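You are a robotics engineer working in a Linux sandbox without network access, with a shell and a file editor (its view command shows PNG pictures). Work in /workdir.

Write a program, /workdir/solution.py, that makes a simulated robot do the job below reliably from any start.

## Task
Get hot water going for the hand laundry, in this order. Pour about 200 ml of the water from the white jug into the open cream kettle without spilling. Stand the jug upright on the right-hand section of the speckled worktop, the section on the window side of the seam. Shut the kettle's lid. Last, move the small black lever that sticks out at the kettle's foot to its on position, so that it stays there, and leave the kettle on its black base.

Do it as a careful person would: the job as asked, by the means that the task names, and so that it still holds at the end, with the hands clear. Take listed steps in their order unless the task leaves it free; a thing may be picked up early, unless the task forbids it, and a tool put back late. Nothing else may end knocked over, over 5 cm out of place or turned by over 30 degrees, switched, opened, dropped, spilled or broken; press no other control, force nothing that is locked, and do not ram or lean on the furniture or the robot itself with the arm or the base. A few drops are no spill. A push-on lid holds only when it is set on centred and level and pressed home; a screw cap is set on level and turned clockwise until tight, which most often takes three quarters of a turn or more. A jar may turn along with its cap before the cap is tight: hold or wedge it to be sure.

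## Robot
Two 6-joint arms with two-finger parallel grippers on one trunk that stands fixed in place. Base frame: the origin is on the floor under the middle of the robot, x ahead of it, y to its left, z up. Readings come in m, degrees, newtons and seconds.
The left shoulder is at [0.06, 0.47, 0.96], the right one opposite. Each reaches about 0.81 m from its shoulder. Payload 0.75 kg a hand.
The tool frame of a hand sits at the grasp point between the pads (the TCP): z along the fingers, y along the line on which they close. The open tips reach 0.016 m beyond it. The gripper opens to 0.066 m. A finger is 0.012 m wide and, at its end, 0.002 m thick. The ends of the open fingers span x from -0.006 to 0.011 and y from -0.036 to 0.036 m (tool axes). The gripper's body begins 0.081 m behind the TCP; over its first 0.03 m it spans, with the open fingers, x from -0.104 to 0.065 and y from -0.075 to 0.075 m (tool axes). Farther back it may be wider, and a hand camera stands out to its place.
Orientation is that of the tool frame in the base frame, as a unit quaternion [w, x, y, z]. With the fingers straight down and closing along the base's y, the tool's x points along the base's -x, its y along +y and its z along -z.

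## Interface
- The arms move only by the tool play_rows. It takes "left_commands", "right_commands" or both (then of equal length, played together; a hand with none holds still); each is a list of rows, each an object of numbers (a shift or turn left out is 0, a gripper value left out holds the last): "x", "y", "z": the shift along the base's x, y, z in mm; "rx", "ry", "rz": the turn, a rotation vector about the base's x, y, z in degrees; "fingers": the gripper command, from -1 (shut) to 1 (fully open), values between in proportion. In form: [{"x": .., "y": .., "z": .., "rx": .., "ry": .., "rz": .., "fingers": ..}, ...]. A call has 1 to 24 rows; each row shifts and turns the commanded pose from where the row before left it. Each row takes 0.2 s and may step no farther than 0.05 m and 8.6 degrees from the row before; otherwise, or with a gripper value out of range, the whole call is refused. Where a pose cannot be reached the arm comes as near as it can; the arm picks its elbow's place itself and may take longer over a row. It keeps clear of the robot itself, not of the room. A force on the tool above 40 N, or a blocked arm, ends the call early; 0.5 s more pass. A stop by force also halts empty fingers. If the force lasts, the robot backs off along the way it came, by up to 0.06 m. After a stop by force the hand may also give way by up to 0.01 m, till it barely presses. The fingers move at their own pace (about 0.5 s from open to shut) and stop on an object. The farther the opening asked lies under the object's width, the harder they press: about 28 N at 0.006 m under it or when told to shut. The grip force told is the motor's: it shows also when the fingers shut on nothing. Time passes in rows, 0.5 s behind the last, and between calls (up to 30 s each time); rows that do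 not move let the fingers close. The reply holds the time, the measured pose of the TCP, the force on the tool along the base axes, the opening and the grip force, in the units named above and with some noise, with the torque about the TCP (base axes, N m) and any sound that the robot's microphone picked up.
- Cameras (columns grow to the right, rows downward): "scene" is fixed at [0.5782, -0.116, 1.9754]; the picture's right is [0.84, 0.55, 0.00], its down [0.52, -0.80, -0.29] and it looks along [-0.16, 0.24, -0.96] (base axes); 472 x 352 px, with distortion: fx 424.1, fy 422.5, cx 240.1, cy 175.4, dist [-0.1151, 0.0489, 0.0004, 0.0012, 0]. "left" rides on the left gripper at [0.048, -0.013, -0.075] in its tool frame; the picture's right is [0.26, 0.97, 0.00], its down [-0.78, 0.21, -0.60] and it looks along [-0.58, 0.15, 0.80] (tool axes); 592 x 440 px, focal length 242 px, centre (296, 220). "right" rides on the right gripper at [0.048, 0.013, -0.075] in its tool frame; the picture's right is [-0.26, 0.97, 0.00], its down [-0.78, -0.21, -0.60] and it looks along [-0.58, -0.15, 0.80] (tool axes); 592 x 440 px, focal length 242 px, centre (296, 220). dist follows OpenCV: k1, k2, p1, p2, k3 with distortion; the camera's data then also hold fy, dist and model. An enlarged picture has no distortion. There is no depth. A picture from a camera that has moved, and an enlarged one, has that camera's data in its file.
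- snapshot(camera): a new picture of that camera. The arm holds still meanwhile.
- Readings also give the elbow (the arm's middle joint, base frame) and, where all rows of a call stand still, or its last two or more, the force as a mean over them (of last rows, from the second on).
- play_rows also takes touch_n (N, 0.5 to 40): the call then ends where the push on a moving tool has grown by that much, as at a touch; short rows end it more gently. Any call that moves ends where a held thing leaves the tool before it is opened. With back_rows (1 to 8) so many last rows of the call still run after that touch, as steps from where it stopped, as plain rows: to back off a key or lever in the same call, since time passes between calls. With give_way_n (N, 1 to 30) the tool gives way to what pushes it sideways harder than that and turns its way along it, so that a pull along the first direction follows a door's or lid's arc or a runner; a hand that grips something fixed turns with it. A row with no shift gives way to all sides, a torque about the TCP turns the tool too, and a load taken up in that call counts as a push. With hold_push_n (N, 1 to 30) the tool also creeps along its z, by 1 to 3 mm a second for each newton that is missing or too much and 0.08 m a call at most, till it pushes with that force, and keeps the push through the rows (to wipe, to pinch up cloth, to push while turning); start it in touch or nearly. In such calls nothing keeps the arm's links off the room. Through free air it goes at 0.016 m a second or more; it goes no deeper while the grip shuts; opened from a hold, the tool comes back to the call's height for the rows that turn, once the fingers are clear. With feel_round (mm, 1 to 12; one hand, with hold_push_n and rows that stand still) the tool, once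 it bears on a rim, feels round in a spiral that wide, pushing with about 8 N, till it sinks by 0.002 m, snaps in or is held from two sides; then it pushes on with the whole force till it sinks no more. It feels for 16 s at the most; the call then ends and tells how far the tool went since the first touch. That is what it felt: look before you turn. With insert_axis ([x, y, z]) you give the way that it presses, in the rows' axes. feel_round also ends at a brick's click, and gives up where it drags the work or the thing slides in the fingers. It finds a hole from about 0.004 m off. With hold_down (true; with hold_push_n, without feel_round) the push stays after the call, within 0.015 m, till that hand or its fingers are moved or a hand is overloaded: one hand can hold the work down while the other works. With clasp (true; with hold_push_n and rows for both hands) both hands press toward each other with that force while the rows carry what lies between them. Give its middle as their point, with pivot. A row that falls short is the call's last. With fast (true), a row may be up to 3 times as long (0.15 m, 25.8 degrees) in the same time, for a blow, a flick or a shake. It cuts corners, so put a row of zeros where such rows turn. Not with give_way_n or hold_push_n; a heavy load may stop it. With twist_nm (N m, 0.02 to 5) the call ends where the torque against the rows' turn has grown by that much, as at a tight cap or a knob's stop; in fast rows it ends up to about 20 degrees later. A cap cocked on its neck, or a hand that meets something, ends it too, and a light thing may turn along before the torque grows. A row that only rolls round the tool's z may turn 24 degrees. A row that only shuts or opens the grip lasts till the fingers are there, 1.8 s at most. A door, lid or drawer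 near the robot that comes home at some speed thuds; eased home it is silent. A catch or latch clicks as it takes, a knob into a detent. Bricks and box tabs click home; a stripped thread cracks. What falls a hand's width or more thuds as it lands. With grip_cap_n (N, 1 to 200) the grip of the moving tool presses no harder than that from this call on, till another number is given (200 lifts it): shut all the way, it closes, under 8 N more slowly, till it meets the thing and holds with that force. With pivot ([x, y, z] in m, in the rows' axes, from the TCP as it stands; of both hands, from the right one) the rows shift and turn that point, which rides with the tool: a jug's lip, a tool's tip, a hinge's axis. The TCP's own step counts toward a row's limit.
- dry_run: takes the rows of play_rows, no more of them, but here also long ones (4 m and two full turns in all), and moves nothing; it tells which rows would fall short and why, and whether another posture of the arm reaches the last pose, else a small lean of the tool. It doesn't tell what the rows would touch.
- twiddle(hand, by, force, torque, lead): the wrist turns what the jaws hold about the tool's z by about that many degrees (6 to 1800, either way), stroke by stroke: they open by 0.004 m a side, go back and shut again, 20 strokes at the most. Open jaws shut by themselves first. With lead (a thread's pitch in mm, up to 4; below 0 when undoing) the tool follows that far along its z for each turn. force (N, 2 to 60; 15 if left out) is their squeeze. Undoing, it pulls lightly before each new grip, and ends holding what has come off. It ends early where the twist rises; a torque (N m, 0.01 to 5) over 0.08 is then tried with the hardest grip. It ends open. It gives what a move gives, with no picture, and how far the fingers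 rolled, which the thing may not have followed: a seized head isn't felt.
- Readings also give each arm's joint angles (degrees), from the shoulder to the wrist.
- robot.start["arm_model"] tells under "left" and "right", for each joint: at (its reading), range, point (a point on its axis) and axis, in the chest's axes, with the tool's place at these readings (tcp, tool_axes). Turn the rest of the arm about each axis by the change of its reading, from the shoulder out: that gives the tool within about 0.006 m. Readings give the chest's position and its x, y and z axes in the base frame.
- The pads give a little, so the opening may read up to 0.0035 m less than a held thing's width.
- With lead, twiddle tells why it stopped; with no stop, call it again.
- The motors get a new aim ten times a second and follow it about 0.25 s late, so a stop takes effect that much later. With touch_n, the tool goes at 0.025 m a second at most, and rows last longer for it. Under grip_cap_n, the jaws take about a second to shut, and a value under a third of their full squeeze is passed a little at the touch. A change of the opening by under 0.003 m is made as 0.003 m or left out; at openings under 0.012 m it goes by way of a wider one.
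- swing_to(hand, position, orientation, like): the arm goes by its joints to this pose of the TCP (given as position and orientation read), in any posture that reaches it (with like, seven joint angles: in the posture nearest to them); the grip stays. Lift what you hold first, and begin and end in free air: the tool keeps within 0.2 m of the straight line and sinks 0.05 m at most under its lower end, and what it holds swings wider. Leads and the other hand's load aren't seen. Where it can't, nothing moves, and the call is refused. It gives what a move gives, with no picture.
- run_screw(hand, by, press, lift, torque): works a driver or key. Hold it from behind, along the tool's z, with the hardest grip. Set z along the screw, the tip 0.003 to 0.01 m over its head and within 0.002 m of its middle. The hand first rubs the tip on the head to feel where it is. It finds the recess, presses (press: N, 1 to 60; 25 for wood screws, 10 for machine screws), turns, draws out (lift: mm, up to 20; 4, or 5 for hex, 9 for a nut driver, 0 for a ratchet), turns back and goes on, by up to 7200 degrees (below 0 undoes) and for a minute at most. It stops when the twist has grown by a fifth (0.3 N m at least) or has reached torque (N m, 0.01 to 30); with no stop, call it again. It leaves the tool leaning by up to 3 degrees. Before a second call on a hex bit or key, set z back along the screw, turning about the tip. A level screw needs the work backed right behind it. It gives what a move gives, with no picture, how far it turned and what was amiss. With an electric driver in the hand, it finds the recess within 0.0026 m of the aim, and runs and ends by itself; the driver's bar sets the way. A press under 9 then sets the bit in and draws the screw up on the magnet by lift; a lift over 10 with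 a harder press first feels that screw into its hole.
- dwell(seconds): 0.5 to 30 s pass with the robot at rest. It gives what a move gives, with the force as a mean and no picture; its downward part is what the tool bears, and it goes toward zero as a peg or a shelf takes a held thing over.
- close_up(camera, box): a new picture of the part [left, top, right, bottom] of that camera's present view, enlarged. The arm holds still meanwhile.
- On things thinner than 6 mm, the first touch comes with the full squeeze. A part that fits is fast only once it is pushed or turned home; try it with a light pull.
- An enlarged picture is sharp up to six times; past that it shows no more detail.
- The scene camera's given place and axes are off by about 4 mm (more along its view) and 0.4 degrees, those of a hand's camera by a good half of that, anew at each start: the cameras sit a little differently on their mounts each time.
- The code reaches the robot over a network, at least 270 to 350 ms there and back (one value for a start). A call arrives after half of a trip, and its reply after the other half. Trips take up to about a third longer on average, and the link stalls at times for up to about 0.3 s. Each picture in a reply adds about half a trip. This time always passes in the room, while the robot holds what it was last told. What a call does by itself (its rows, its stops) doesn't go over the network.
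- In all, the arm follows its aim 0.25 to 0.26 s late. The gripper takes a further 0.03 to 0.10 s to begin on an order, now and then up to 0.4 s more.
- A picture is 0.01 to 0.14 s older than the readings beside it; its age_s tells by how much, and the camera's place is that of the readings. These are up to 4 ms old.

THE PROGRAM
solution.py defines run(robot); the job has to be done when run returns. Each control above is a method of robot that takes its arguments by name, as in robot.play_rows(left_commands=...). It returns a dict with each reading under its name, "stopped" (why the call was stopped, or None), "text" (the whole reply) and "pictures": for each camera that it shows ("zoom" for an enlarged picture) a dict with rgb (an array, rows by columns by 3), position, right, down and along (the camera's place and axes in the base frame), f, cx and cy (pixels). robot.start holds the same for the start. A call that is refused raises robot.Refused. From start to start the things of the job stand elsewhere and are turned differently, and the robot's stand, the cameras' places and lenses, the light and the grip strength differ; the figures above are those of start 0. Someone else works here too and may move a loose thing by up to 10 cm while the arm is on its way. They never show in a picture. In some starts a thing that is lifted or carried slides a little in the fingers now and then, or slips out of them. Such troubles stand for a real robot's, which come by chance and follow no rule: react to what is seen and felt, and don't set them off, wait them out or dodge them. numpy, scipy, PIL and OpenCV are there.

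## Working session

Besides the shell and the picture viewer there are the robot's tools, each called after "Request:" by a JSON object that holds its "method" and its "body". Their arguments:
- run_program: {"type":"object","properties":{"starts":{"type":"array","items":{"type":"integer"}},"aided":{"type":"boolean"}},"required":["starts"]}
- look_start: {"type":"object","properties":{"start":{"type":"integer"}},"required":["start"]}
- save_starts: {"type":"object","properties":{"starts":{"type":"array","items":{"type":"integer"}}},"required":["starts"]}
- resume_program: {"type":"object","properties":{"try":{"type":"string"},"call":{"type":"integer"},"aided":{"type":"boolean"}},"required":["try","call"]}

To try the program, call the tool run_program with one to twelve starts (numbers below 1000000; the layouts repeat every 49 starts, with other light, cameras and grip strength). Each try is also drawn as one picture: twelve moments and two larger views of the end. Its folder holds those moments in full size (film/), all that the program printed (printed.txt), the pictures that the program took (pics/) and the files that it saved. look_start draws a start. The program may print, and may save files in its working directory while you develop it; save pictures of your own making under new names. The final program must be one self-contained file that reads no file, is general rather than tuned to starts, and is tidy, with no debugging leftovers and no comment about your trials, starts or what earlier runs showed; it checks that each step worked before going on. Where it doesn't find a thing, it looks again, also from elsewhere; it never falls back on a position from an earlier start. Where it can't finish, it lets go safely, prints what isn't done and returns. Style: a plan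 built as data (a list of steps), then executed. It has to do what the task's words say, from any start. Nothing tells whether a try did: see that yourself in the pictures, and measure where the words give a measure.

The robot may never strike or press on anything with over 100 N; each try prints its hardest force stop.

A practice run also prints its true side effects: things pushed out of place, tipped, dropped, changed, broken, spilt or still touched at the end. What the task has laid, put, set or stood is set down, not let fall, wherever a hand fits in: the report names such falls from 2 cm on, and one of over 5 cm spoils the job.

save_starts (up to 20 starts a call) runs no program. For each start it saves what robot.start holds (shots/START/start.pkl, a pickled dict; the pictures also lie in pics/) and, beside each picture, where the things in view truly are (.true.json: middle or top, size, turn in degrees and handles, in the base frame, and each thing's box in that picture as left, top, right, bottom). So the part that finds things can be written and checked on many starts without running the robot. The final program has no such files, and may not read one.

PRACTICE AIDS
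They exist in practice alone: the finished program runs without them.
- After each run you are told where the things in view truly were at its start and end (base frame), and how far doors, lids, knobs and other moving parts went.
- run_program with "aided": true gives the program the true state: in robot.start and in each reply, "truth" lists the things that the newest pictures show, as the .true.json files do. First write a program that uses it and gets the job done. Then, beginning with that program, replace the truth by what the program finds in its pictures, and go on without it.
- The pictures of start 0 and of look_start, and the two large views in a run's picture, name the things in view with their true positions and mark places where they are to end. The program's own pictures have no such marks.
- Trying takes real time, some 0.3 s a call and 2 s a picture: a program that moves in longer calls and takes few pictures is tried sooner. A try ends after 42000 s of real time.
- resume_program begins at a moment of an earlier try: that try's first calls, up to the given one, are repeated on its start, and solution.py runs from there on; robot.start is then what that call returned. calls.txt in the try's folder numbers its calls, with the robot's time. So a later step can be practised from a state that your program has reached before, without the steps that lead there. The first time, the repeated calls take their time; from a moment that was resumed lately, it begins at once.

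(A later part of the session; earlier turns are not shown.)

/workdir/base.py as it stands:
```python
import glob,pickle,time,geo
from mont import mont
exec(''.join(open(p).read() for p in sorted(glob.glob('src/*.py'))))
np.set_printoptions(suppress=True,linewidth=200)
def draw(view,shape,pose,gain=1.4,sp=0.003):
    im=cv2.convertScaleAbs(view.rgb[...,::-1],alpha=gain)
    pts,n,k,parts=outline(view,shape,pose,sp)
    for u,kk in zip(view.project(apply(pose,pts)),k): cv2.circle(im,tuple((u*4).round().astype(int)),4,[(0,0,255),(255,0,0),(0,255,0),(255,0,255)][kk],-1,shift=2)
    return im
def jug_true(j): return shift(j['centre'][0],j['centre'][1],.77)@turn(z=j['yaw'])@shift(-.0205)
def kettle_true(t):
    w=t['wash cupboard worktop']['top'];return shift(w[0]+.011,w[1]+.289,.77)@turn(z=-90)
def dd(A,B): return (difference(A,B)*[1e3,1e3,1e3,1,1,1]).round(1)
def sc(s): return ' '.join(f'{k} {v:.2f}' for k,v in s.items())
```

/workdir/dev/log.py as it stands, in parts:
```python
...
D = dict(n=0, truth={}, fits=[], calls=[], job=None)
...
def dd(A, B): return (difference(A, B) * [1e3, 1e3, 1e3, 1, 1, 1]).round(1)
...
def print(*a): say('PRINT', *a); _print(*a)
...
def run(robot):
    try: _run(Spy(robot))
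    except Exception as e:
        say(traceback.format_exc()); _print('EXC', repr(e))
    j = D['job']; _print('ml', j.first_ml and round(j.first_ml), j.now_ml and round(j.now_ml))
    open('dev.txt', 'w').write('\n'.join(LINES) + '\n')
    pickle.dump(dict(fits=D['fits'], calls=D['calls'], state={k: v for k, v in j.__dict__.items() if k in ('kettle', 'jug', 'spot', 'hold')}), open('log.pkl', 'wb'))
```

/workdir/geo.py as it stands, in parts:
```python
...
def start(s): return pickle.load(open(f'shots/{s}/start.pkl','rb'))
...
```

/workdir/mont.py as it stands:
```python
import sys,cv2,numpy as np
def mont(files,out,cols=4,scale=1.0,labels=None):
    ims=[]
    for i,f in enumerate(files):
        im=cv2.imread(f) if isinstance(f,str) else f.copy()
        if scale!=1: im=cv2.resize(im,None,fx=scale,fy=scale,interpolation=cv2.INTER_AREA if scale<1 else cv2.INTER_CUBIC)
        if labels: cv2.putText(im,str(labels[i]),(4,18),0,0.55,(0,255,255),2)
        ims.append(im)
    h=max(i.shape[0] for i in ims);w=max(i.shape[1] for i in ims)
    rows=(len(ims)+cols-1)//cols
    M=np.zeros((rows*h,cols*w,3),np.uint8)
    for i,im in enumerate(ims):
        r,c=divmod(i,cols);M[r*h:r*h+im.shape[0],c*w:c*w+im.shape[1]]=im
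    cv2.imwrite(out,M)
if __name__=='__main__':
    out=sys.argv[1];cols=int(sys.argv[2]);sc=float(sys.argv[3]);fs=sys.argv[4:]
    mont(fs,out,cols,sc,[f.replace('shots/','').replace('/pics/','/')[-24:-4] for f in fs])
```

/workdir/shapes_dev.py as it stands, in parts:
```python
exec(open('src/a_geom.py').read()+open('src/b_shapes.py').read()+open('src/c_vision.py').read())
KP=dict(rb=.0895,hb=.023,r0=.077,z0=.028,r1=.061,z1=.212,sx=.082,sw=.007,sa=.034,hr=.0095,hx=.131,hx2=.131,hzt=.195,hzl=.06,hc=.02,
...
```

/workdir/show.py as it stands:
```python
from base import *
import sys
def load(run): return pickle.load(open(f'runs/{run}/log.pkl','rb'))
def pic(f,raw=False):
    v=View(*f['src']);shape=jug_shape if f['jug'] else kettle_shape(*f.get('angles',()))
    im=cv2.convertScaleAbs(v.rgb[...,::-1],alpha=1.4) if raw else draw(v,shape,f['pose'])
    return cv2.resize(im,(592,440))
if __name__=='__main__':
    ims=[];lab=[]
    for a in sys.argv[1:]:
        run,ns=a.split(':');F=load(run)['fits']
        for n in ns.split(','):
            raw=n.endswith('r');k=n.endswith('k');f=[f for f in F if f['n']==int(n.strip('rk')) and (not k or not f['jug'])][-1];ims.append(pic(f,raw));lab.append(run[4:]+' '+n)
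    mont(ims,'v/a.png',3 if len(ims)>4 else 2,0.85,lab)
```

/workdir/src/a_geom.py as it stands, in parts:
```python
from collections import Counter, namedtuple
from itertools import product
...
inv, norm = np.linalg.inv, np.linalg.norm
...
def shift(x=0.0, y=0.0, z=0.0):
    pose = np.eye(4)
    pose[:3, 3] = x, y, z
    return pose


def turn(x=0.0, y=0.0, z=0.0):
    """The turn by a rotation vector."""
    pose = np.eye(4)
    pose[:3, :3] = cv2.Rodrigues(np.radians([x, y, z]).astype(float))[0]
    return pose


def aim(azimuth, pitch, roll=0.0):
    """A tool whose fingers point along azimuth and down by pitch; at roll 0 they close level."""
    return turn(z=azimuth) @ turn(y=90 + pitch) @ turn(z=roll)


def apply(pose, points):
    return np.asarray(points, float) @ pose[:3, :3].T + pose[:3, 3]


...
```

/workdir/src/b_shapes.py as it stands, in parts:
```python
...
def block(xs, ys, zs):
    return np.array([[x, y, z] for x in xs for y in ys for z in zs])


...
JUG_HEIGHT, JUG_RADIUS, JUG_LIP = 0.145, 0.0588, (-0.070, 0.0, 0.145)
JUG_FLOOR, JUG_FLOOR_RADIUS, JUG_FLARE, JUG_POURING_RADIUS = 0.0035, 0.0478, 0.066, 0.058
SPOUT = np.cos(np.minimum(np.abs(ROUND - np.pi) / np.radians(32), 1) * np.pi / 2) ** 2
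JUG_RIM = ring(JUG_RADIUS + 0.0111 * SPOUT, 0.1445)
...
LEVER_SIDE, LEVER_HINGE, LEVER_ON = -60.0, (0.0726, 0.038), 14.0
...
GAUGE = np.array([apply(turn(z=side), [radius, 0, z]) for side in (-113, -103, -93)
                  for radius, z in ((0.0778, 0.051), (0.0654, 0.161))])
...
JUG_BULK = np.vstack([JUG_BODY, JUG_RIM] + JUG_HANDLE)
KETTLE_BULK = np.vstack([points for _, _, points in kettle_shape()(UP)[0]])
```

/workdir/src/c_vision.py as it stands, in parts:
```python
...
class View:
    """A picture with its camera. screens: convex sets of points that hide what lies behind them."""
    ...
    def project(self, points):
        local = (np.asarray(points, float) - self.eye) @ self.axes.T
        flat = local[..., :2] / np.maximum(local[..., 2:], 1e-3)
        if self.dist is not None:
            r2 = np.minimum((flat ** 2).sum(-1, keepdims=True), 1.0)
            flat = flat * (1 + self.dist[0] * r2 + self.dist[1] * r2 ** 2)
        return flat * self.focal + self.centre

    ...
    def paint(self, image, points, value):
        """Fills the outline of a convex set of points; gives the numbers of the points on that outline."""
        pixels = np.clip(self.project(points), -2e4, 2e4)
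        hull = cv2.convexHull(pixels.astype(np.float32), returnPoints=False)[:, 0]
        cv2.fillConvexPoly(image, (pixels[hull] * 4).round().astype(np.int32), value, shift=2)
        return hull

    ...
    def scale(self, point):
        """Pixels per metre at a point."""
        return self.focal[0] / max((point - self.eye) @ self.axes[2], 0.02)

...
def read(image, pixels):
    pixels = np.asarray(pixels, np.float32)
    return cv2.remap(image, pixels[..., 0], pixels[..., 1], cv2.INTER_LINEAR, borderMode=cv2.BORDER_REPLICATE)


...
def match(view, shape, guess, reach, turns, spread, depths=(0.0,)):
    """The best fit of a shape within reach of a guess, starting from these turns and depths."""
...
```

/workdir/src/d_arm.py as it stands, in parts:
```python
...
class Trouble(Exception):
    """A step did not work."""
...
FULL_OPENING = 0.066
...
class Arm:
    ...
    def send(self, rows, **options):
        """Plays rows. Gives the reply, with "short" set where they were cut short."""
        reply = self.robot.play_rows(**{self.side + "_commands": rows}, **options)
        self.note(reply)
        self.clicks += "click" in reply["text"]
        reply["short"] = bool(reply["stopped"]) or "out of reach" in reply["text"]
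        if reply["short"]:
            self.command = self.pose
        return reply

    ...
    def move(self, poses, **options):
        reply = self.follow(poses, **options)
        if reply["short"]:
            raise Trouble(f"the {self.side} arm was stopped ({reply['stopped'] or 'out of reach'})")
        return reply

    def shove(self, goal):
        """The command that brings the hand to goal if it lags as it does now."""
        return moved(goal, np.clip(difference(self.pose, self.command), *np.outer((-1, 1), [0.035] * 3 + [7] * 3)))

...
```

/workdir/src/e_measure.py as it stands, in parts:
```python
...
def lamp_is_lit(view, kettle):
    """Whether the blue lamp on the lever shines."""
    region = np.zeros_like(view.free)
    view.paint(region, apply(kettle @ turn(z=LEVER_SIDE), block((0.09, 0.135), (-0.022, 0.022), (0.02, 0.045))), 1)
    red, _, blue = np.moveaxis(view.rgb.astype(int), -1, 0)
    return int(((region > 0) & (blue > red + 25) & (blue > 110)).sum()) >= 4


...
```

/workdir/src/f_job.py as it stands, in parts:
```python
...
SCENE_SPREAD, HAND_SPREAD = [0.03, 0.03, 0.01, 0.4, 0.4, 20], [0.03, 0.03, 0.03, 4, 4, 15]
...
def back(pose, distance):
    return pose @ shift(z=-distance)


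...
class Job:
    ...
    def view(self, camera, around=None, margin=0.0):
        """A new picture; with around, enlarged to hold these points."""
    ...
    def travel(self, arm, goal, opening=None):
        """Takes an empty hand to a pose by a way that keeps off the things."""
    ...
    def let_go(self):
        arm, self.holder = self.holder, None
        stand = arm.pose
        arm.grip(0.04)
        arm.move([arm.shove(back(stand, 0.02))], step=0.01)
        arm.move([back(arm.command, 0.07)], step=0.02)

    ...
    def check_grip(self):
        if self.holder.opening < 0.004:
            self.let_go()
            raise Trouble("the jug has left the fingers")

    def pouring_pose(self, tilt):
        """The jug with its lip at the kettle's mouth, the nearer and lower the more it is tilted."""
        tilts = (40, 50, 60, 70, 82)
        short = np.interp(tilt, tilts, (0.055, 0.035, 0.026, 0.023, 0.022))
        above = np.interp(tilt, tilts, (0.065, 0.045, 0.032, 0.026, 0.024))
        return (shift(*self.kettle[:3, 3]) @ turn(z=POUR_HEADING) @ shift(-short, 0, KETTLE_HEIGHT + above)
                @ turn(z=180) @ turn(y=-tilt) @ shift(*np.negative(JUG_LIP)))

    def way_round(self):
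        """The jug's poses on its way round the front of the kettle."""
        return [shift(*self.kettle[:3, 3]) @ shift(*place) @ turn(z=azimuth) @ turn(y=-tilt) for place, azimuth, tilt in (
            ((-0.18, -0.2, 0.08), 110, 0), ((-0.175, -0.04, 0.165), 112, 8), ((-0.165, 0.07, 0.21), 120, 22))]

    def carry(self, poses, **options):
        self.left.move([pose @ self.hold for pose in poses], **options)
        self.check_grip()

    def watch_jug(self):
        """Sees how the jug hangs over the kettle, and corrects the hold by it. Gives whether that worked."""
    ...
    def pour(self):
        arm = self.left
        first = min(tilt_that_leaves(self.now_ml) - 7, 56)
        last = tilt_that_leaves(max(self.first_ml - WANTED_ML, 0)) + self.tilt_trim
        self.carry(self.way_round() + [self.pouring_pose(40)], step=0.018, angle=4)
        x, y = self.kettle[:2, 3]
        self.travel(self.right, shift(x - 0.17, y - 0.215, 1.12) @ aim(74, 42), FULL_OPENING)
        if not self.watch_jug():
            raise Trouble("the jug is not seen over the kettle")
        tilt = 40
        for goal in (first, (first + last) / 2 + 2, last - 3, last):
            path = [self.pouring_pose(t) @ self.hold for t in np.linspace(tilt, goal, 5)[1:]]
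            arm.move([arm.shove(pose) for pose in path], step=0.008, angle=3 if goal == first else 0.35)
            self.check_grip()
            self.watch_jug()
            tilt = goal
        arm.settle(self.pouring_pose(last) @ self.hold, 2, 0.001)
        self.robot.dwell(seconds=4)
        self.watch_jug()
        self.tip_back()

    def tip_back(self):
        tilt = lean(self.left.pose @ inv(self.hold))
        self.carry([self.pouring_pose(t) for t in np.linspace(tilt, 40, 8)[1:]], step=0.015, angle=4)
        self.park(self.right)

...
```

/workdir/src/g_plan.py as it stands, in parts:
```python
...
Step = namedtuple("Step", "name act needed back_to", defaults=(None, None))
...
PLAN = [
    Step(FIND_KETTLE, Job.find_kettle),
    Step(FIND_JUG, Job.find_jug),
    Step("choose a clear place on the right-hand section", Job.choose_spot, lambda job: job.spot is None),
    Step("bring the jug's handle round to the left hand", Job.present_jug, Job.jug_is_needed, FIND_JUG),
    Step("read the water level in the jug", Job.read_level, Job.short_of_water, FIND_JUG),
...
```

View /workdir/v/a.png

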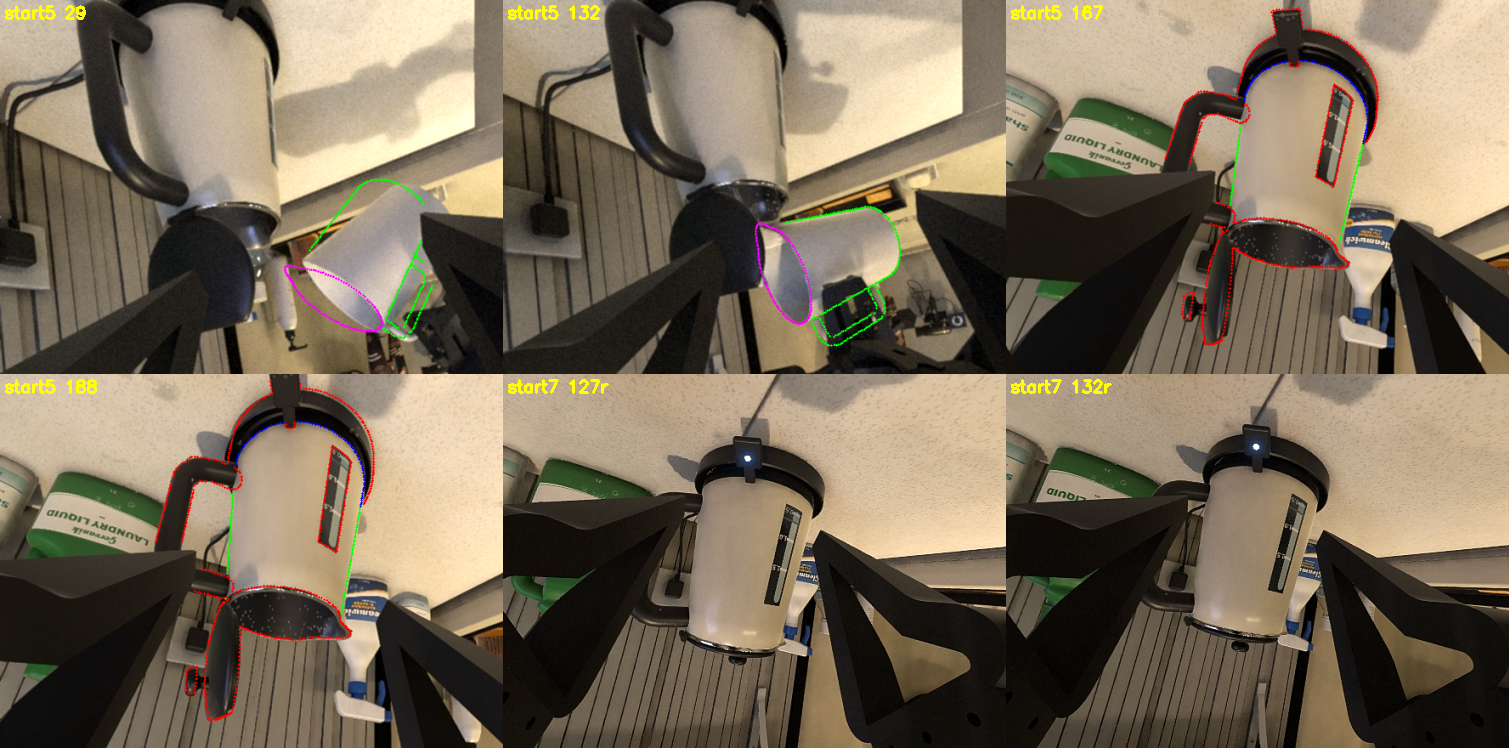

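```bash
cd /workdir && cat > t14.py <<'E'
from show import *
ims=[]
for r,ns in (('011_start7',(117,127,132)),('011_start5',(206,216)),('011_start0',None),('011_start3',None)):
    F=load(r)['fits']
    if ns is None: ns=sorted({f['n'] for f in F})[-2:]
    for n in ns:
        f=[f for f in F if f['n']==n][-1];v=View(*f['src'])
        c=v.project(apply(f['pose']@turn(z=LEVER_SIDE),[.11,0,.035])).astype(int)
        crop=v.rgb[c[1]-30:c[1]+30,c[0]-30:c[0]+30]
        ims.append(cv2.resize(crop[...,::-1],(240,240),interpolation=cv2.INTER_NEAREST))
        region=np.zeros_like(v.free);v.paint(region, apply(f['pose'] @ turn(z=LEVER_SIDE), block((0.09, 0.135), (-0.022, 0.022), (0.02, 0.045))), 1)
        px=v.rgb[region>0].astype(int);d=px[:,2]-px[:,0];o=np.argsort(-d)[:12]
        print(r,n,lamp_is_lit(v,f['pose']),d[o],px[o,2],'maxblue',px[:,2].max(),'scale',v.scale(f['pose'][:3,3]).round())
mont(ims,'v/a.png',5,1,['']*len(ims))
E
python t14.py
python - <<'E'
import sys;sys.path.insert(0,'/workdir')
import os;os.chdir('/workdir')
from show import *
L=load('011_start5');F=L['fits']
calls={c[0]:c for c in L['calls']}
def pose(r,side='left'):
    w,x,y,z=r[side+'_orientation'];P=shift(*r[side+'_position']);P[:3,:3]=Rotation.from_quat([x,y,z,w]).as_matrix();return P
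for n,m in ((29,27),(75,73),(121,119)):
    f=[f for f in F if f['n']==n and f['jug']][-1];v=View(*f['src'])
    k=[f for f in F if f['n']==n and not f['jug']][-1];off=k['pose']@inv(k['guess'])
    H=off@pose(calls[m][3])
    res=[]
    for a,b in product((-20,-10,0,10,20),(-15,0,15)):
        g=H@turn(y=a)@inv(H)@f['guess']@shift(.092)@turn(z=b)@shift(-.092)
        P,S=match(v,jug_shape,g,0.02,(0,),HAND_SPREAD,(0,));res.append((S['all'],a,b,P))
    res.sort(key=lambda r:-r[0])
    for s,a,b,P in res[:3]:
        print(n,round(s,2),a,b,'change in tool frame',dd(np.eye(4),inv(H)@P@inv(f['guess'])@H),'in jug frame',dd(np.eye(4),shift(-.092,0,-.1)@inv(f['guess'])@P@shift(.092,0,.1)))
E
```

```text
011_start7 117 False [1 0 0 0 0 0 0 0 0 0 0 0] [8 0 0 0 0 0 0 0 0 0 0 1] maxblue 113 scale 781.0
011_start7 127 False [52 51 51 51 51 48 48 48 48 48 48 48] [77 75 66 77 62 63 77 73 75 75 76 77] maxblue 255 scale 798.0
011_start7 132 True [45 44 44 44 43 43 43 43 43 43 42 42] [69 69 69 55 69 70 58 65 69 59 69 68] maxblue 255 scale 775.0
011_start5 206 False [1 1 0 0 0 0 0 0 0 0 0 0] [6 3 0 0 0 0 5 0 0 4 6 3] maxblue 129 scale 816.0
011_start5 216 True [62 62 61 61 61 60 60 60 60 60 60 60] [104 102 103 102 103 101 101 100 101 100 101 101] maxblue 255 scale 825.0
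011_start0 88 False [3 1 1 1 1 1 1 1 1 1 1 1] [ 8 65  1 56  1  2  4 10  8  6 11  4] maxblue 129 scale 843.0
011_start0 98 True [59 58 58 57 56 56 56 55 55 55 55 55] [89 81 86 86 87 84 87 81 81 82 86 86] maxblue 255 scale 843.0
011_start3 115 False [1 1 0 0 0 0 0 0 0 0 0 0] [4 5 4 3 1 4 0 5 1 2 0 3] maxblue 108 scale 832.0
011_start3 125 True [40 40 39 39 38 38 38 38 38 38 37 37] [73 72 67 69 65 67 68 67 68 65 68 66] maxblue 241 scale 839.0
29 0.71 20 15 change in tool frame [ 13.8   9.8 -13.4 -11.1  17.2  -0.1] in jug frame [12.8 10.6 -9.1 15.7 -9.3  9.4]
29 0.68 20 0 change in tool frame [ 12.3   5.7 -16.6 -10.   17.6   0.3] in jug frame [10.  14.3 -6.3 15.9 -9.4  8.3]
29 0.63 20 -15 change in tool frame [ 6.5 -5.8 31.1 30.4 21.6  7.5] in jug frame [-13.9 -24.7 -14.5  19.3  -4.2 -32.5]
75 0.61 20 0 change in tool frame [  9.8  -1.7 -21.7  -7.8  14.    0.5] in jug frame [ 5.  21.1 -2.3 12.6 -7.6  6.4]
75 0.59 10 0 change in tool frame [  9.9  -1.5 -21.4  -7.6  14.    0.5] in jug frame [ 5.1 20.7 -2.5 12.6 -7.5  6.2]
75 0.55 20 -15 change in tool frame [ 1.4 -0.3 27.  27.  18.3  9. ] in jug frame [ -8.6 -24.2  -9.2  15.6  -5.6 -29.5]
121 0.77 0 0 change in tool frame [ 14.    9.8 -10.   -0.1  -0.4  -0.6] in jug frame [ 13.5  10.  -10.7  -0.1   0.6   0.3]
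121 0.62 0 -15 change in tool frame [ 11.3  -0.4 -18.4   0.8   0.2  -1. ] in jug frame [ 6.7 19.9 -4.7  0.6  1.1 -0.5]
121 0.47 10 0 change in tool frame [ 10.3  -9.4 -31.9 -18.4   6.3  -3.9] in jug frame [ 0.9 32.7  1.1  6.2 -4.5 18.2]
```

View /workdir/v/a.png

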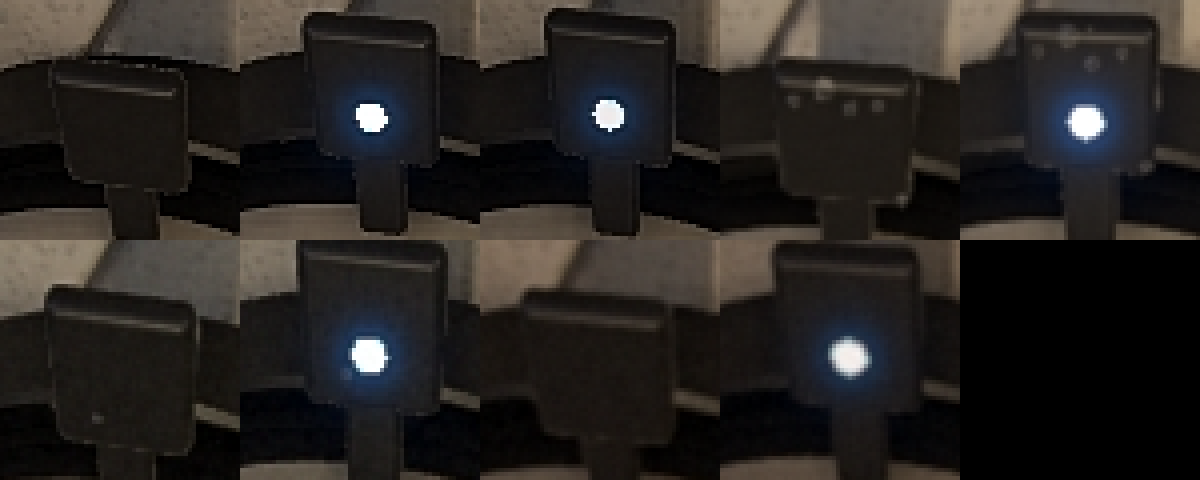

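```bash
cd /workdir && python - <<'E'
from show import *
for r in ('011_start0','011_start3','011_start5','011_start7'):
    L=load(r);out=[]
    for n,name,k,rep in L['calls']:
        if rep['left_finger_force']>5 and rep['left_grip_width']>0.003: out.append(f"{n}:{rep['left_grip_width']*1e3:.1f}/{rep['left_finger_force']:.0f}")
    print(r,' '.join(out))
L=load('011_start5')
print([c[3]['text'] for c in L['calls'] if c[0]==26][0])
E
grep -E "seized|close_in \[" runs/011_start*/dev.txt | cut -c1-220; ls runs/011_start5 runs/011_start5/film
```

```text
011_start0 23:6.7/28 25:6.6/28 26:6.6/28 27:6.6/28 28:6.6/28 30:6.6/28 32:6.5/28 33:6.5/28 35:6.4/28 36:6.2/28 38:6.2/28 39:6.2/29 41:6.2/28 42:6.2/28 43:6.2/28 45:6.2/27 46:6.2/28 47:6.2/28 48:6.2/28 49:6.2/28 50:6.2/28 51:6.2/28 52:6.2/28 53:6.2/28 54:6.1/28 55:6.1/28 56:6.1/28
011_start3 14:4.0/32 16:3.8/32 17:3.7/32 18:3.7/32 19:3.7/32 20:3.7/32 21:3.7/32 22:3.7/32 23:3.7/32 24:3.7/32 25:3.7/32 26:3.5/32 27:3.5/32 53:6.9/32 55:6.7/32 56:6.7/32 57:6.7/32 58:6.7/32 60:6.7/32 62:6.7/32 63:6.7/32 65:6.6/32 67:6.4/32 69:6.4/32 70:6.4/32 71:6.2/32 73:6.2/32 74:6.2/32 75:6.2/32 76:6.2/32 77:6.2/32 78:6.2/32 79:6.2/32 80:6.2/33 81:6.2/32 82:6.2/32 83:6.2/32 84:6.2/32 85:6.2/32
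011_start5 23:6.1/30 26:5.3/30 27:5.3/30 28:5.3/30 31:5.3/30 32:5.0/30 33:5.0/30 34:5.0/30 35:5.3/30 36:5.3/30 37:5.3/30 38:5.5/30 39:5.3/31 40:5.7/30 41:5.5/30 42:5.5/30 43:5.7/29 69:6.1/31 71:5.9/30 72:5.5/30 73:5.3/30 74:5.3/30 77:5.3/30 78:5.3/30 79:5.3/30 80:5.3/30 81:5.3/30 82:5.3/30 83:5.5/30 84:5.5/30 85:5.5/30 86:5.7/30 87:5.7/30 88:5.7/30 115:5.9/30 117:5.7/30 118:5.7/30 119:5.7/30 120:5.7/30 122:5.7/30 124:5.7/30 125:5.7/30 126:5.7/30 128:5.7/30 129:5.7/30 131:5.5/30 133:5.5/30 134:5.5/30 135:5.5/30 137:5.5/30 138:5.5/30 139:5.3/30 140:5.3/30 141:5.3/30 142:5.3/30 143:5.3/30 144:5.3/30 145:5.0/30 146:5.3/30 147:5.0/30 148:5.3/30 149:5.5/30 150:5.3/30 151:5.5/29
011_start7 54:6.9/33 56:6.7/32 57:6.7/33 58:6.7/33 59:6.7/33 61:6.7/32 63:6.7/33 64:6.7/33 66:6.4/33 68:6.4/33 70:6.4/33 71:6.4/33 72:6.4/33 74:6.4/33 75:6.4/33 76:6.4/33 77:6.4/33 78:6.4/33 79:6.4/33 80:6.4/33 81:6.4/33 82:6.4/33 83:6.4/33 84:6.4/33 85:6.4/33 86:6.4/33
time: 59.0
left_position: [0.3929, 0.4163, 1.1001]
left_orientation: [0.475, 0.022, 0.853, 0.214]
left_ft_force: [-8.1, 7.1, -10.7]
left_wrist_torque: [0.08, -0.18, -0.35]
left_grip_width: 0.0053
left_finger_force: 30.1
left_joint angles: [35.9, -27.3, 0.0, 129.3, -65.1, 56.8, 60.9]
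left_elbow: [-0.0089, 0.5201, 1.254]
right_position: [0.3039, -0.4683, 1.1572]
right_orientation: [-0.004, -0.002, 1.0, 0.0]
right_ft_force: [12.3, 2.5, 7.9]
right_wrist_torque: [0.0, -0.35, -0.06]
right_grip_width: 0.0659
right_finger_force: 0.1
right_joint angles: [0.4, -18.6, 0.0, 90.4, 0.0, 108.7, 0.2]
right_elbow: [0.0208, -0.4698, 1.263]
left joints allow a turn about the tool's z of: [230.0, -110.0]
chest position: [0.0001, -0.0, 0.9601]
chest axes: [[1.0, 0.0, 0.0], [0.0, 1.0, -0.0001], [0.0, 0.0001, 1.0]]
runs/011_start0/dev.txt:16   match jug close_in [-2.7 -5.2  0.9  1.1 -0.5  0.7] all 0.86 body 1.00 handle 0.77
runs/011_start0/dev.txt:18   match jug close_in [ 4.3 -0.4  2.1  0.1 -1.  -2. ] all 0.81 body 0.91 handle 0.80
runs/011_start0/dev.txt:24 seized l p [432.  84. 873.] lag [-3.4  3.6 -1.3 -0.1 -0.1 -0. ] F [-6. 11.  6.] w 0.0067 ([0.445, 0.016, 0.843], 111.0, 0, [0.77, 0.915])
runs/011_start3/dev.txt:10   match jug close_in [-0.5 -8.3  3.8 -0.3 -0.9 -0.7] all 0.97 body 1.00 handle 0.93 rim 0.96
runs/011_start3/dev.txt:15 seized l p [489.  10. 898.] lag [-5.8  5.7 -6.   0.5  0.8 -0.5] F [-10.  13.   1.] w 0.004 ([0.452, -0.026, 0.844], 142.0, 3, [0.767, 0.922])
runs/011_start3/dev.txt:44   match jug close_in [ -1.9 -14.3   5.   -1.2  -1.1  -0.7] all 0.86 body 1.00 handle 0.77
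runs/011_start3/dev.txt:46   match jug close_in [-0.9  1.2  0.9 -0.7  3.4 -1.8] all 0.72 body 0.90 handle 0.69
runs/011_start3/dev.txt:54 seized l p [390.   9. 872.] lag [-3.4  5.4 -4.   0.1 -0.5 -0.2] F [-4. 12.  3.] w 0.0069 ([0.429, -0.042, 0.843], 129.0, 0, [0.77, 0.916])
runs/011_start5/dev.txt:16   match jug close_in [  0.9 -14.    9.7  -2.9   0.3  -0.2] all 0.80 body 1.00 handle 0.69
runs/011_start5/dev.txt:18   match jug close_in [ 2.2 -0.8  0.5 -0.4 -0.5 -2.1] all 0.82 body 1.00 handle 0.84
runs/011_start5/dev.txt:24 seized l p [369.  80. 874.] lag [-2.8  5.1 -0.  -0.4  0.2 -0. ] F [-5.  8.  5.] w 0.0061 ([0.358, 0.019, 0.843], 90.0, 0, [0.77, 0.915])
runs/011_start5/dev.txt:62   match jug close_in [  3.1 -12.4  10.5  -3.   -0.4   0.4] all 0.81 body 0.98 handle 0.72
runs/011_start5/dev.txt:64   match jug close_in [ 4.8 -0.7  0.5  0.  -1.1 -2.1] all 0.80 body 1.00 handle 0.80
runs/011_start5/dev.txt:70 seized l p [405.  75. 874.] lag [ -5.7   5.4 -20.8  -1.2  -0.4   0.1] F [-5. 10.  7.] w 0.0061 ([0.411, 0.013, 0.843], 106.0, 0, [0.77, 0.915])
runs/011_start5/dev.txt:107   match jug close_in [  4.3 -12.1  11.   -3.1  -1.1   0.6] all 0.82 body 1.00 handle 0.72
runs/011_start5/dev.txt:109   match jug close_in [ 4.7 -0.2  0.2  0.1 -0.3 -2.5] all 0.78 body 1.00 handle 0.78
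runs/011_start5/dev.txt:116 seized l p [407.  78. 873.] lag [ -3.5   4.5 -21.6  -1.2  -0.6   0. ] F [-3.  7.  6.] w 0.0059 ([0.417, 0.018, 0.843], 112.0, 0, [0.77, 0.915])
runs/011_start7/dev.txt:9   match jug close_in [  7.5 -15.9   4.2   0.8   1.4  -5.8] all 0.61 body 0.56 rim 0.65
runs/011_start7/dev.txt:17 seized r p [329.  13. 903.] lag [ -2.1  -1.5 -12.   -2.    0.3   0.2] F [-2. -8. -0.] w 0.0037 ([0.36, 0.073, 0.844], -8.0, 1, [0.769, 0.918])
runs/011_start7/dev.txt:46   match jug close_in [16.1 -1.   6.4  0.7 -0.9  1.1] all 0.83 body 1.00 handle 0.73
runs/011_start7/dev.txt:48   match jug close_in [ 1.9 -0.5  0.8  0.1  0.8 -1.7] all 0.83 body 1.00 handle 0.81
runs/011_start7/dev.txt:55 seized l p [407.  23. 877.] lag [-3.6  4.4 -1.4 -0.2 -0.2 -0.4] F [-4. 10.  5.] w 0.0069 ([0.425, -0.043, 0.843], 114.0, 0, [0.77, 0.915])
runs/011_start5:
calls.txt
dev.txt
film
film.png
log.pkl
pics
printed.txt
solution.py

runs/011_start5/film:
00_0s.png
01_23s.png
02_51s.png
03_79s.png
04_98s.png
05_121s.png
06_164s.png
07_199s.png
08_250s.png
09_302s.png
10_389s.png
11_468s.png
```

```bash
cd /workdir && awk '($1>=33 && $1<=48) || ($1>=140 && $1<=157)' runs/011_start5/dev.txt | cut -c1-230; python - <<'E'
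from show import *
L=load('011_start5')
for c in L['calls']:
    if c[0] in (25,43,44,45,151,152): print(c[0],c[3]['left_joint angles'],c[3]['left_finger_force'],c[3]['left_elbow'])
print([c[3]['text'] for c in L['calls'] if c[0]==44][0][:600])
import pickle
s=pickle.load(open('shots/0/start.pkl','rb'));print([(j['range']) for j in s['arm_model']['left']['joints']] if 'joints' in s['arm_model']['left'] else s['arm_model']['left'])
E
```

```text
33       . ['carry', 'bring_back'] 1 l p [397.  90. 917.] lag [-5.   6.1 -6.1  1.7  0.3 -0.6] F [-6. 13.  1.] w 0.005
34       . ['set_down', 'bring_back'] 3 l p [403.  81. 901.] lag [-3.5  2.9  2.9 -0.  -0.3 -0.3] F [-6. 12. 10.] w 0.005
35       . ['set_down', 'bring_back'] 2 l p [404.  80. 896.] lag [-2.8  2.5  3.6 -0.3 -0.4 -0.2] F [-5. 11.  9.] w 0.0053
36       . ['set_down', 'bring_back'] 2 l p [404.  80. 893.] lag [-2.4  2.4  4.8 -0.3 -0.4 -0.2] F [-5. 12.  9.] w 0.0053
37       . ['set_down', 'bring_back'] 2 l p [405.  80. 889.] lag [-2.2  2.7  6.6 -0.6 -0.6 -0.1] F [-4. 12. 10.] w 0.0053
38       . ['set_down', 'bring_back'] 2 l p [405.  80. 884.] lag [-1.9  2.7  5.9 -0.7 -0.7 -0.1] F [-2.  7.  9.] w 0.0055
39       . ['set_down', 'bring_back'] 2 l p [405.  80. 881.] lag [-1.8  2.3  8.4 -0.7 -1.  -0.2] F [-4. 12. 12.] w 0.0053
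40       . ['set_down', 'bring_back'] 2 l p [405.  80. 875.] lag [-1.6  2.5  7.6 -0.8 -0.9 -0.3] F [-3.  8. 11.] w 0.0057
41       . ['set_down', 'bring_back'] 2 l p [405.  80. 874.] lag [-1.5  1.9 11.7 -1.  -1.3 -0.5] F [-4. 10. 14.] w 0.0055
42       . ['set_down', 'bring_back'] 2 l p [406.  79. 873.] lag [-1.   1.6 15.1 -1.1 -1.6 -0.5] F [-6.  9. 17.] w 0.0055
43       . ['set_down', 'bring_back'] 2 l p [406.  79. 872.] lag [-0.5  0.9 19.4 -1.5 -1.9 -0.6] F [-8. 13. 20.] w 0.0057
44    TEXT None ["left hand out of reach, approached as far as the arm can: row 1 (row 1: the arm can't take that pose from this posture; short by 0.0 m and 3.0 degrees)"]
44       . ['grip', 'let_go'] 1 l p [406.  79. 872.] lag [0. 0. 0. 0. 0. 0.] F [-1.  3. -1.] w 0.0397
45       . ['let_go', 'set_down'] 3 l p [386.  81. 855.] lag [ -1.    1.5 -22.6  -0.5  -0.   -0.3] F [ 3. -6.  0.] w 0.0397
46       . ['let_go', 'set_down'] 4 l p [320.  82. 864.] lag [ -0.2   0.1 -34.1   0.6  -0.   -0.4] F [  3. -13. -11.] w 0.0397
47 let go ([0.411, 0.013, 0.843], 106.0, 0, [0.77, 0.915])
48       . ['travel', 'park'] 24 l p [ 371.  420. 1100.] lag [ 70.7 -49.5 -60.4  24.5  -4.5  21. ] F [ 1. -1. -9.] w 0.0397
140       . ['carry', 'bring_back'] 1 l p [413.  88. 902.] lag [ -7.3   7.1 -23.9  -0.2  -0.2  -0.2] F [-7. 13.  2.] w 0.0053
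141       . ['set_down', 'bring_back'] 2 l p [421.  80. 896.] lag [ -6.6   5.9 -23.6  -0.3   0.1  -0.4] F [-7. 14.  4.] w 0.0053
142       . ['set_down', 'bring_back'] 2 l p [421.  80. 892.] lag [ -6.3   6.1 -21.7  -0.3   0.1  -0.2] F [-4.  4.  4.] w 0.0053
143       . ['set_down', 'bring_back'] 2 l p [421.  80. 887.] lag [ -6.    6.3 -22.5  -0.3   0.2  -0.2] F [-5.  5.  4.] w 0.0053
144       . ['set_down', 'bring_back'] 2 l p [422.  81. 883.] lag [ -5.6   6.4 -21.2  -0.3   0.1  -0.4] F [-4.  6.  3.] w 0.0053
145       . ['set_down', 'bring_back'] 2 l p [422.  80. 880.] lag [ -5.    6.3 -19.3  -0.7  -0.1  -0.2] F [-5.  8.  5.] w 0.005
146       . ['set_down', 'bring_back'] 2 l p [423.  79. 878.] lag [ -4.5   5.2 -16.   -1.4  -0.5  -0.1] F [-5. 11.  8.] w 0.0053
147       . ['set_down', 'bring_back'] 2 l p [424.  78. 877.] lag [ -3.4   4.  -12.1  -2.   -0.7  -0.2] F [-5. 11. 10.] w 0.005
148       . ['set_down', 'bring_back'] 2 l p [425.  78. 874.] lag [-2.5  3.7 -9.9 -2.4 -1.1 -0.1] F [-6. 12. 12.] w 0.0053
149       . ['set_down', 'bring_back'] 2 l p [425.  78. 872.] lag [-2.1  3.6 -7.3 -2.4 -1.4  0. ] F [-5. 12. 14.] w 0.0055
150       . ['set_down', 'bring_back'] 2 l p [426.  76. 872.] lag [-1.   1.4 -2.6 -2.7 -1.8  0. ] F [-7. 12. 18.] w 0.0053
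151       . ['set_down', 'bring_back'] 2 l p [427.  75. 870.] lag [-0.6  0.5  1.4 -3.  -2.2 -0.1] F [-7. 13. 20.] w 0.0055
152    TEXT None ["left hand out of reach, approached as far as the arm can: row 1 (row 1: the arm can't take that pose from this posture; short by 0.0 m and 3.0 degrees)"]
152       . ['grip', 'let_go'] 1 l p [427.  75. 871.] lag [0. 0. 0. 0. 0. 0.] F [-1.  2.  2.] w 0.0403
153       . ['let_go', 'set_down'] 2 l p [408.  77. 854.] lag [ -0.4   3.1 -23.1  -0.5  -0.2  -0.2] F [ 3. -5.  1.] w 0.0403
154       . ['let_go', 'set_down'] 4 l p [341.  77. 866.] lag [ -1.3   3.6 -35.2   0.8   0.2  -0.3] F [  4. -13. -10.] w 0.0403
155 let go ([0.439, 0.01, 0.843], 113.0, 0, [0.77, 0.915])
156       . ['travel', 'park'] 24 l p [ 370.  426. 1110.] lag [ 69.5 -44.2 -50.1  20.5  -3.1  19.3] F [ 0. -1. -8.] w 0.0403
157       . ['travel', 'park'] 10 l p [ 301.  472. 1139.] lag [  1.4   1.9 -20.7  -0.6   0.7   0.9] F [11. -0. 10.] w 0.0403
25 [67.2, 22.3, 0.0, 121.5, -115.4, 47.5, 145.2] 3.8 [0.1252, 0.3141, 1.2151]
43 [68.1, 37.0, 0.0, 104.5, -98.3, 62.4, 147.2] 29.4 [0.1452, 0.258, 1.1641]
44 [68.1, 37.1, 0.0, 104.5, -98.2, 62.4, 147.0] 0.1 [0.1452, 0.258, 1.1641]
45 [70.5, 38.4, 0.0, 106.9, -98.7, 64.1, 151.7] 0.1 [0.138, 0.2499, 1.1581]
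151 [65.8, 38.4, 0.0, 98.8, -92.6, 60.0, 141.4] 29.4 [0.1549, 0.2571, 1.158]
152 [65.8, 38.4, 0.0, 98.8, -92.8, 60.2, 141.4] 0.1 [0.1549, 0.2571, 1.158]
time: 94.7
left_position: [0.4062, 0.0789, 0.8717]
left_orientation: [0.596, -0.036, 0.801, -0.046]
left_ft_force: [-1.4, 2.7, -1.4]
left_mean force: [-1.6, 2.12, -0.75]
left_wrist_torque: [0.03, -0.37, 0.1]
left_grip_width: 0.0397
left_finger_force: 0.1
left_joint angles: [68.1, 37.1, 0.0, 104.5, -98.2, 62.4, 147.0]
left_elbow: [0.1452, 0.258, 1.1641]
left hand out of reach, approached as far as the arm can: row 1 (row 1: the arm can't take that pose from this posture; short by 0.0 m and 3.0 degrees)
right_position: [0.3048, -0.4703, 1.1571]
right_orientation: [-0.005, -0.003, 1.0, 0.0]
right
{'at': [48.82, -1.38, 0.0, 66.24, -0.02, 115.79, 48.74], 'range': [[-175.0, 175.0], [-104.0, 70.0], [0.0, 0.0], [2.0, 178.0], [-175.0, 175.0], [-105.0, 126.0], [-175.0, 175.0]], 'point': [[0.06, 0.47, -0.048], [0.06, 0.47, 0.0], [0.06, 0.47, 0.0], [0.0944, 0.4306, 0.3013], [0.2137, 0.2944, 0.3863], [0.2733, 0.2262, 0.4288], [0.2725, 0.2271, 0.324]], 'axis': [[0.0, 0.0, -1.0], [0.7526, 0.6584, 0.0], [0.0, 0.0, 0.0], [0.7526, 0.6584, 0.0], [-0.5961, 0.6814, -0.4248], [0.7525, 0.6585, 0.0003], [0.0073, -0.0088, 0.9999]], 'slides': [False, False, False, False, False, False, False], 'tcp': [0.2719, 0.228, 0.2291], 'tool_axes': [[-1.0, 0.0005, 0.0065], [0.0005, 1.0, 0.0088], [-0.0065, 0.0088, -0.9999]]}
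```

```bash
cd /workdir && cat > t15.py <<'E'
from base import *
def V(th,R,floor=JUG_FLOOR):
    x, z = np.meshgrid(np.arange(-0.06, 0.06, 0.0005), np.arange(floor, JUG_HEIGHT, 0.0005))
    cells = 0.5 * np.sqrt(np.maximum((JUG_FLOOR_RADIUS + JUG_FLARE * z) ** 2 - x ** 2, 0))
    w = np.degrees(np.arctan2(JUG_HEIGHT - z, x + R))
    return cells[w>th].sum()
if __name__=='__main__':
  print('obs   62..64:252  75.2:67 76.1:52 76.4:63 79:37 80.3:30')
  for R in (.058,.06,.062,.064,.066,.07):
    print(R,[f'{t}:{V(t,R):.0f}' for t in (58,60,62,64,70,72,74,75.2,76.2,79,80.3)])
E
python t15.py; cat t13.py
```

```text
obs   62..64:252  75.2:67 76.1:52 76.4:63 79:37 80.3:30
0.058 ['58:424', '60:380', '62:336', '64:295', '70:182', '72:149', '74:118', '75.2:100', '76.2:87', '79:52', '80.3:38']
0.06 ['58:400', '60:356', '62:313', '64:272', '70:162', '72:130', '74:100', '75.2:83', '76.2:71', '79:38', '80.3:26']
0.062 ['58:377', '60:333', '62:290', '64:250', '70:142', '72:112', '74:84', '75.2:68', '76.2:56', '79:27', '80.3:17']
0.064 ['58:354', '60:310', '62:269', '64:229', '70:125', '72:95', '74:69', '75.2:55', '76.2:44', '79:18', '80.3:10']
0.066 ['58:332', '60:289', '62:248', '64:209', '70:108', '72:81', '74:56', '75.2:43', '76.2:33', '79:11', '80.3:5']
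0.07 ['58:290', '60:248', '62:209', '64:172', '70:80', '72:55', '74:35', '75.2:24', '76.2:17', '79:3', '80.3:0']
from show import *
ims=[]
for run,n in(('010_start2',15),('010_start2',45),('009_start2',62)):
    f=[f for f in load(run)['fits'] if f['n']==n and not f['jug']][0];v=View(*f['src']);P=f['pose']
    A=np.radians(np.arange(-150,-30,.25));Z=np.arange(.22,0,-.0005);ZZ,AA=np.meshgrid(Z,A,indexing='ij');R=.0796-(ZZ-.0334)*.1137
    im=read(v.rgb,v.project(apply(P,np.stack([R*np.cos(AA),R*np.sin(AA),ZZ],-1))))[...,::-1].copy()
    im=cv2.convertScaleAbs(im,alpha=1.6)
    for a in range(-150,-30,10): cv2.line(im,((a+150)*4,0),((a+150)*4,12),(0,255,255),1);cv2.putText(im,str(-a),((a+150)*4,24),0,.35,(0,255,255))
    for z in range(0,220,20): cv2.line(im,(0,(220-z)*2),(10,(220-z)*2),(0,255,255),1);cv2.putText(im,str(z),(12,(220-z)*2),0,.35,(0,255,255))
    ims.append(im)
mont(ims,'v/a.png',3,1)
```

```bash
cd /workdir && cat > gauge.py <<'E'
from show import *
import sys
def gauge(run,draw=None):
    F=[f for f in load(run)['fits'] if not f['jug'] and 'gauge' in f['shares'] and f['src'][1]!=()]
    ns=sorted({f['n'] for f in F})[-2:];out=[]
    for n in ns:
        f=[f for f in F if f['n']==n][-1];v=View(*f['src']);P=f['pose']
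        A=np.radians(np.arange(-120,-86,.2));Z=np.arange(.13,0.04,-.0002);ZZ,AA=np.meshgrid(Z,A,indexing='ij');R=.0796-(ZZ-.0334)*.1137
        im=read(v.rgb,v.project(apply(P,np.stack([R*np.cos(AA),R*np.sin(AA),ZZ],-1))))
        if draw is not None: draw.append(cv2.convertScaleAbs(im[...,::-1],alpha=1.6))
        g=im.astype(float);col=cv2.blur(g[100:180].mean((0,2))[None],(15,1))[0];c=20+col[20:-20].argmax() if False else None
        m=(g[...,1]-g[...,0])[100:180].mean(0)+g[100:180].mean((0,2))*0.3;inner=np.where(g[100:180].mean((0,2))<0.5*g[100:180,:5].mean())[0];lo=inner.min()
        prof=cv2.GaussianBlur(g[:,lo+18:lo+42].mean((1,2))[:,None],(1,0),0,sigmaY=1.5)[:,0]
        def peak(z0,z1):
            i=np.where((Z>z0)&(Z<z1))[0];w=np.maximum(prof[i]-(prof[i].max()+np.median(prof[i]))/2,0);return (Z[i]*w).sum()/w.sum()
        z10,z15=peak(.08,.096),peak(.114,.129)
        d=np.gradient(prof);i=np.where((Z>z10-.030)&(Z<z10-.008))[0];zw=Z[i[d[i].argmin()]]
        out.append((round((z15-z10)*1e3,1),round((zw-z10)*1e3,1),round(1000+(zw-z10)*1e3*16.2)))
    return out
if __name__=='__main__':
    ims=[];lab=[]
    for r in sys.argv[1:]:
        print(r,gauge(r,ims));lab+=[r[4:]]*2
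    mont(ims,'v/a.png',10,0.9,lab)
E
python gauge.py 011_start0 011_start3 011_start5 011_start7 010_start2
```

```text
011_start0 [(np.float64(33.6), np.float64(-20.4), 669), (np.float64(34.3), np.float64(-20.6), 667)]
011_start3 [(np.float64(34.1), np.float64(-20.5), 668), (np.float64(34.7), np.float64(-21.5), 652)]
011_start5 [(np.float64(33.6), np.float64(-20.1), 675), (np.float64(33.7), np.float64(-20.1), 674)]
011_start7 [(np.float64(33.7), np.float64(-20.3), 672), (np.float64(34.3), np.float64(-20.4), 670)]
010_start2 []
```

View /workdir/v/a.png

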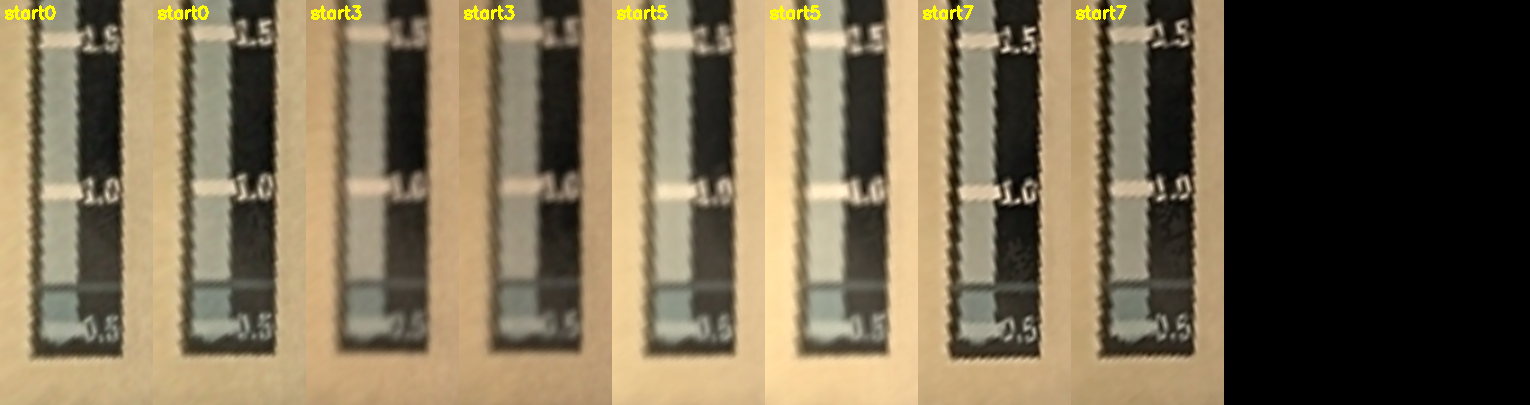

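```bash
cd /workdir
python - <<'E'
import re
def sub(path,a,b):
    s=open(path).read();assert s.count(a)==1,(path,a,s.count(a));open(path,'w').write(s.replace(a,b))
sub('src/e_measure.py',"return int(((region > 0) & (blue > red + 25) & (blue > 110)).sum()) >= 4","return int(((region > 0) & (blue > red + 18) & (blue > 1.5 * red)).sum()) >= 12")
sub('src/b_shapes.py',"0.066, 0.058\n","0.066, 0.0615\n")
sub('src/a_geom.py',"from collections","import re\nfrom collections")
sub('src/d_arm.py','''        reply["short"] = bool(reply["stopped"]) or "out of reach" in reply["text"]
''','''        misses = re.findall(r"short by ([\\d.]+) m and ([\\d.]+) degrees", reply["text"])
        reply["short"] = bool(reply["stopped"]) or any(float(m) > 0.01 or float(d) > 7 for m, d in misses)
''')
sub('src/f_job.py','''        arm.move([arm.shove(back(stand, 0.02))], step=0.01)
''','''        arm.move([shift(z=0.004) @ back(stand, 0.02)], step=0.01)
''')
sub('src/f_job.py',"shift(x - 0.17, y - 0.215, 1.12) @ aim(74, 42)","shift(x - 0.265, y - 0.185, 1.07) @ aim(56, 40)")
E
cat > dev/tail.py <<'E'
D['extra'] = []
_cg = Job.check_grip
def cg(s):
    v = s.view('left'); D['extra'].append(('held', D['n'], v.src, s.holder.pose, s.hold)); _cg(s)
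Job.check_grip = cg
_sz = Job.seize
def sz(s, arm, seen):
    _sz(s, arm, seen)
    v = s.view(arm.side); D['extra'].append(('seize', D['n'], v.src, s.holder.pose, s.hold))
Job.seize = sz
def cal_pour(self):
    arm = self.left
    self.carry(self.way_round() + [self.pouring_pose(40)], step=0.018, angle=4)
    x, y = self.kettle[:2, 3]
    self.travel(self.right, shift(x - 0.265, y - 0.185, 1.07) @ aim(56, 40), FULL_OPENING)
    def truth_hold():
        ok = self.watch_jug()
        if not ok:
            H = arm.pose
            self.hold = self.hold @ turn(y=-15); ok = self.watch_jug()
        v = self.view('scene', np.vstack([apply(arm.pose @ inv(self.hold), JUG_BULK), apply(self.kettle, KETTLE_BULK)]), 0.02)
        D['extra'].append(('scene', D['n'], v.src, arm.pose, self.hold, D['truth'].get('white jug')))
        return ok
    if not truth_hold(): raise Trouble('no')
    tilt = 40
    for goal in (56, 64, 67, 70, 72, 74, 76, 78, 81, 87):
        path = [self.pouring_pose(t) @ self.hold for t in np.linspace(tilt, goal, 5)[1:]]
        arm.move([arm.shove(pose) for pose in path], step=0.008, angle=3 if goal == 56 else 0.35)
        for wait in (0, 5):
            if wait: self.robot.dwell(seconds=wait)
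            v = self.view('right', apply(self.kettle, GAUGE), 0.04); D['extra'].append(('gauge', D['n'], v.src, goal, wait))
        self.check_grip()
        truth_hold()
        tilt = goal
    self.tip_back()
PLAN[:] = PLAN[:6] + [Step('cal', cal_pour), PLAN[7], Step('lv', Job.read_level)] + PLAN[9:]
E
sed -i "s/pickle.dump(dict(fits=D\['fits'\],/pickle.dump(dict(extra=D.get('extra'), fits=D['fits'],/" dev/log.py; cat build.py
```

```text
import sys,glob
parts=sorted(glob.glob('src/*.py'))+['dev/'+a+'.py' for a in sys.argv[1:]]
open('solution.py','w').write(''.join(open(p).read() for p in parts))
```

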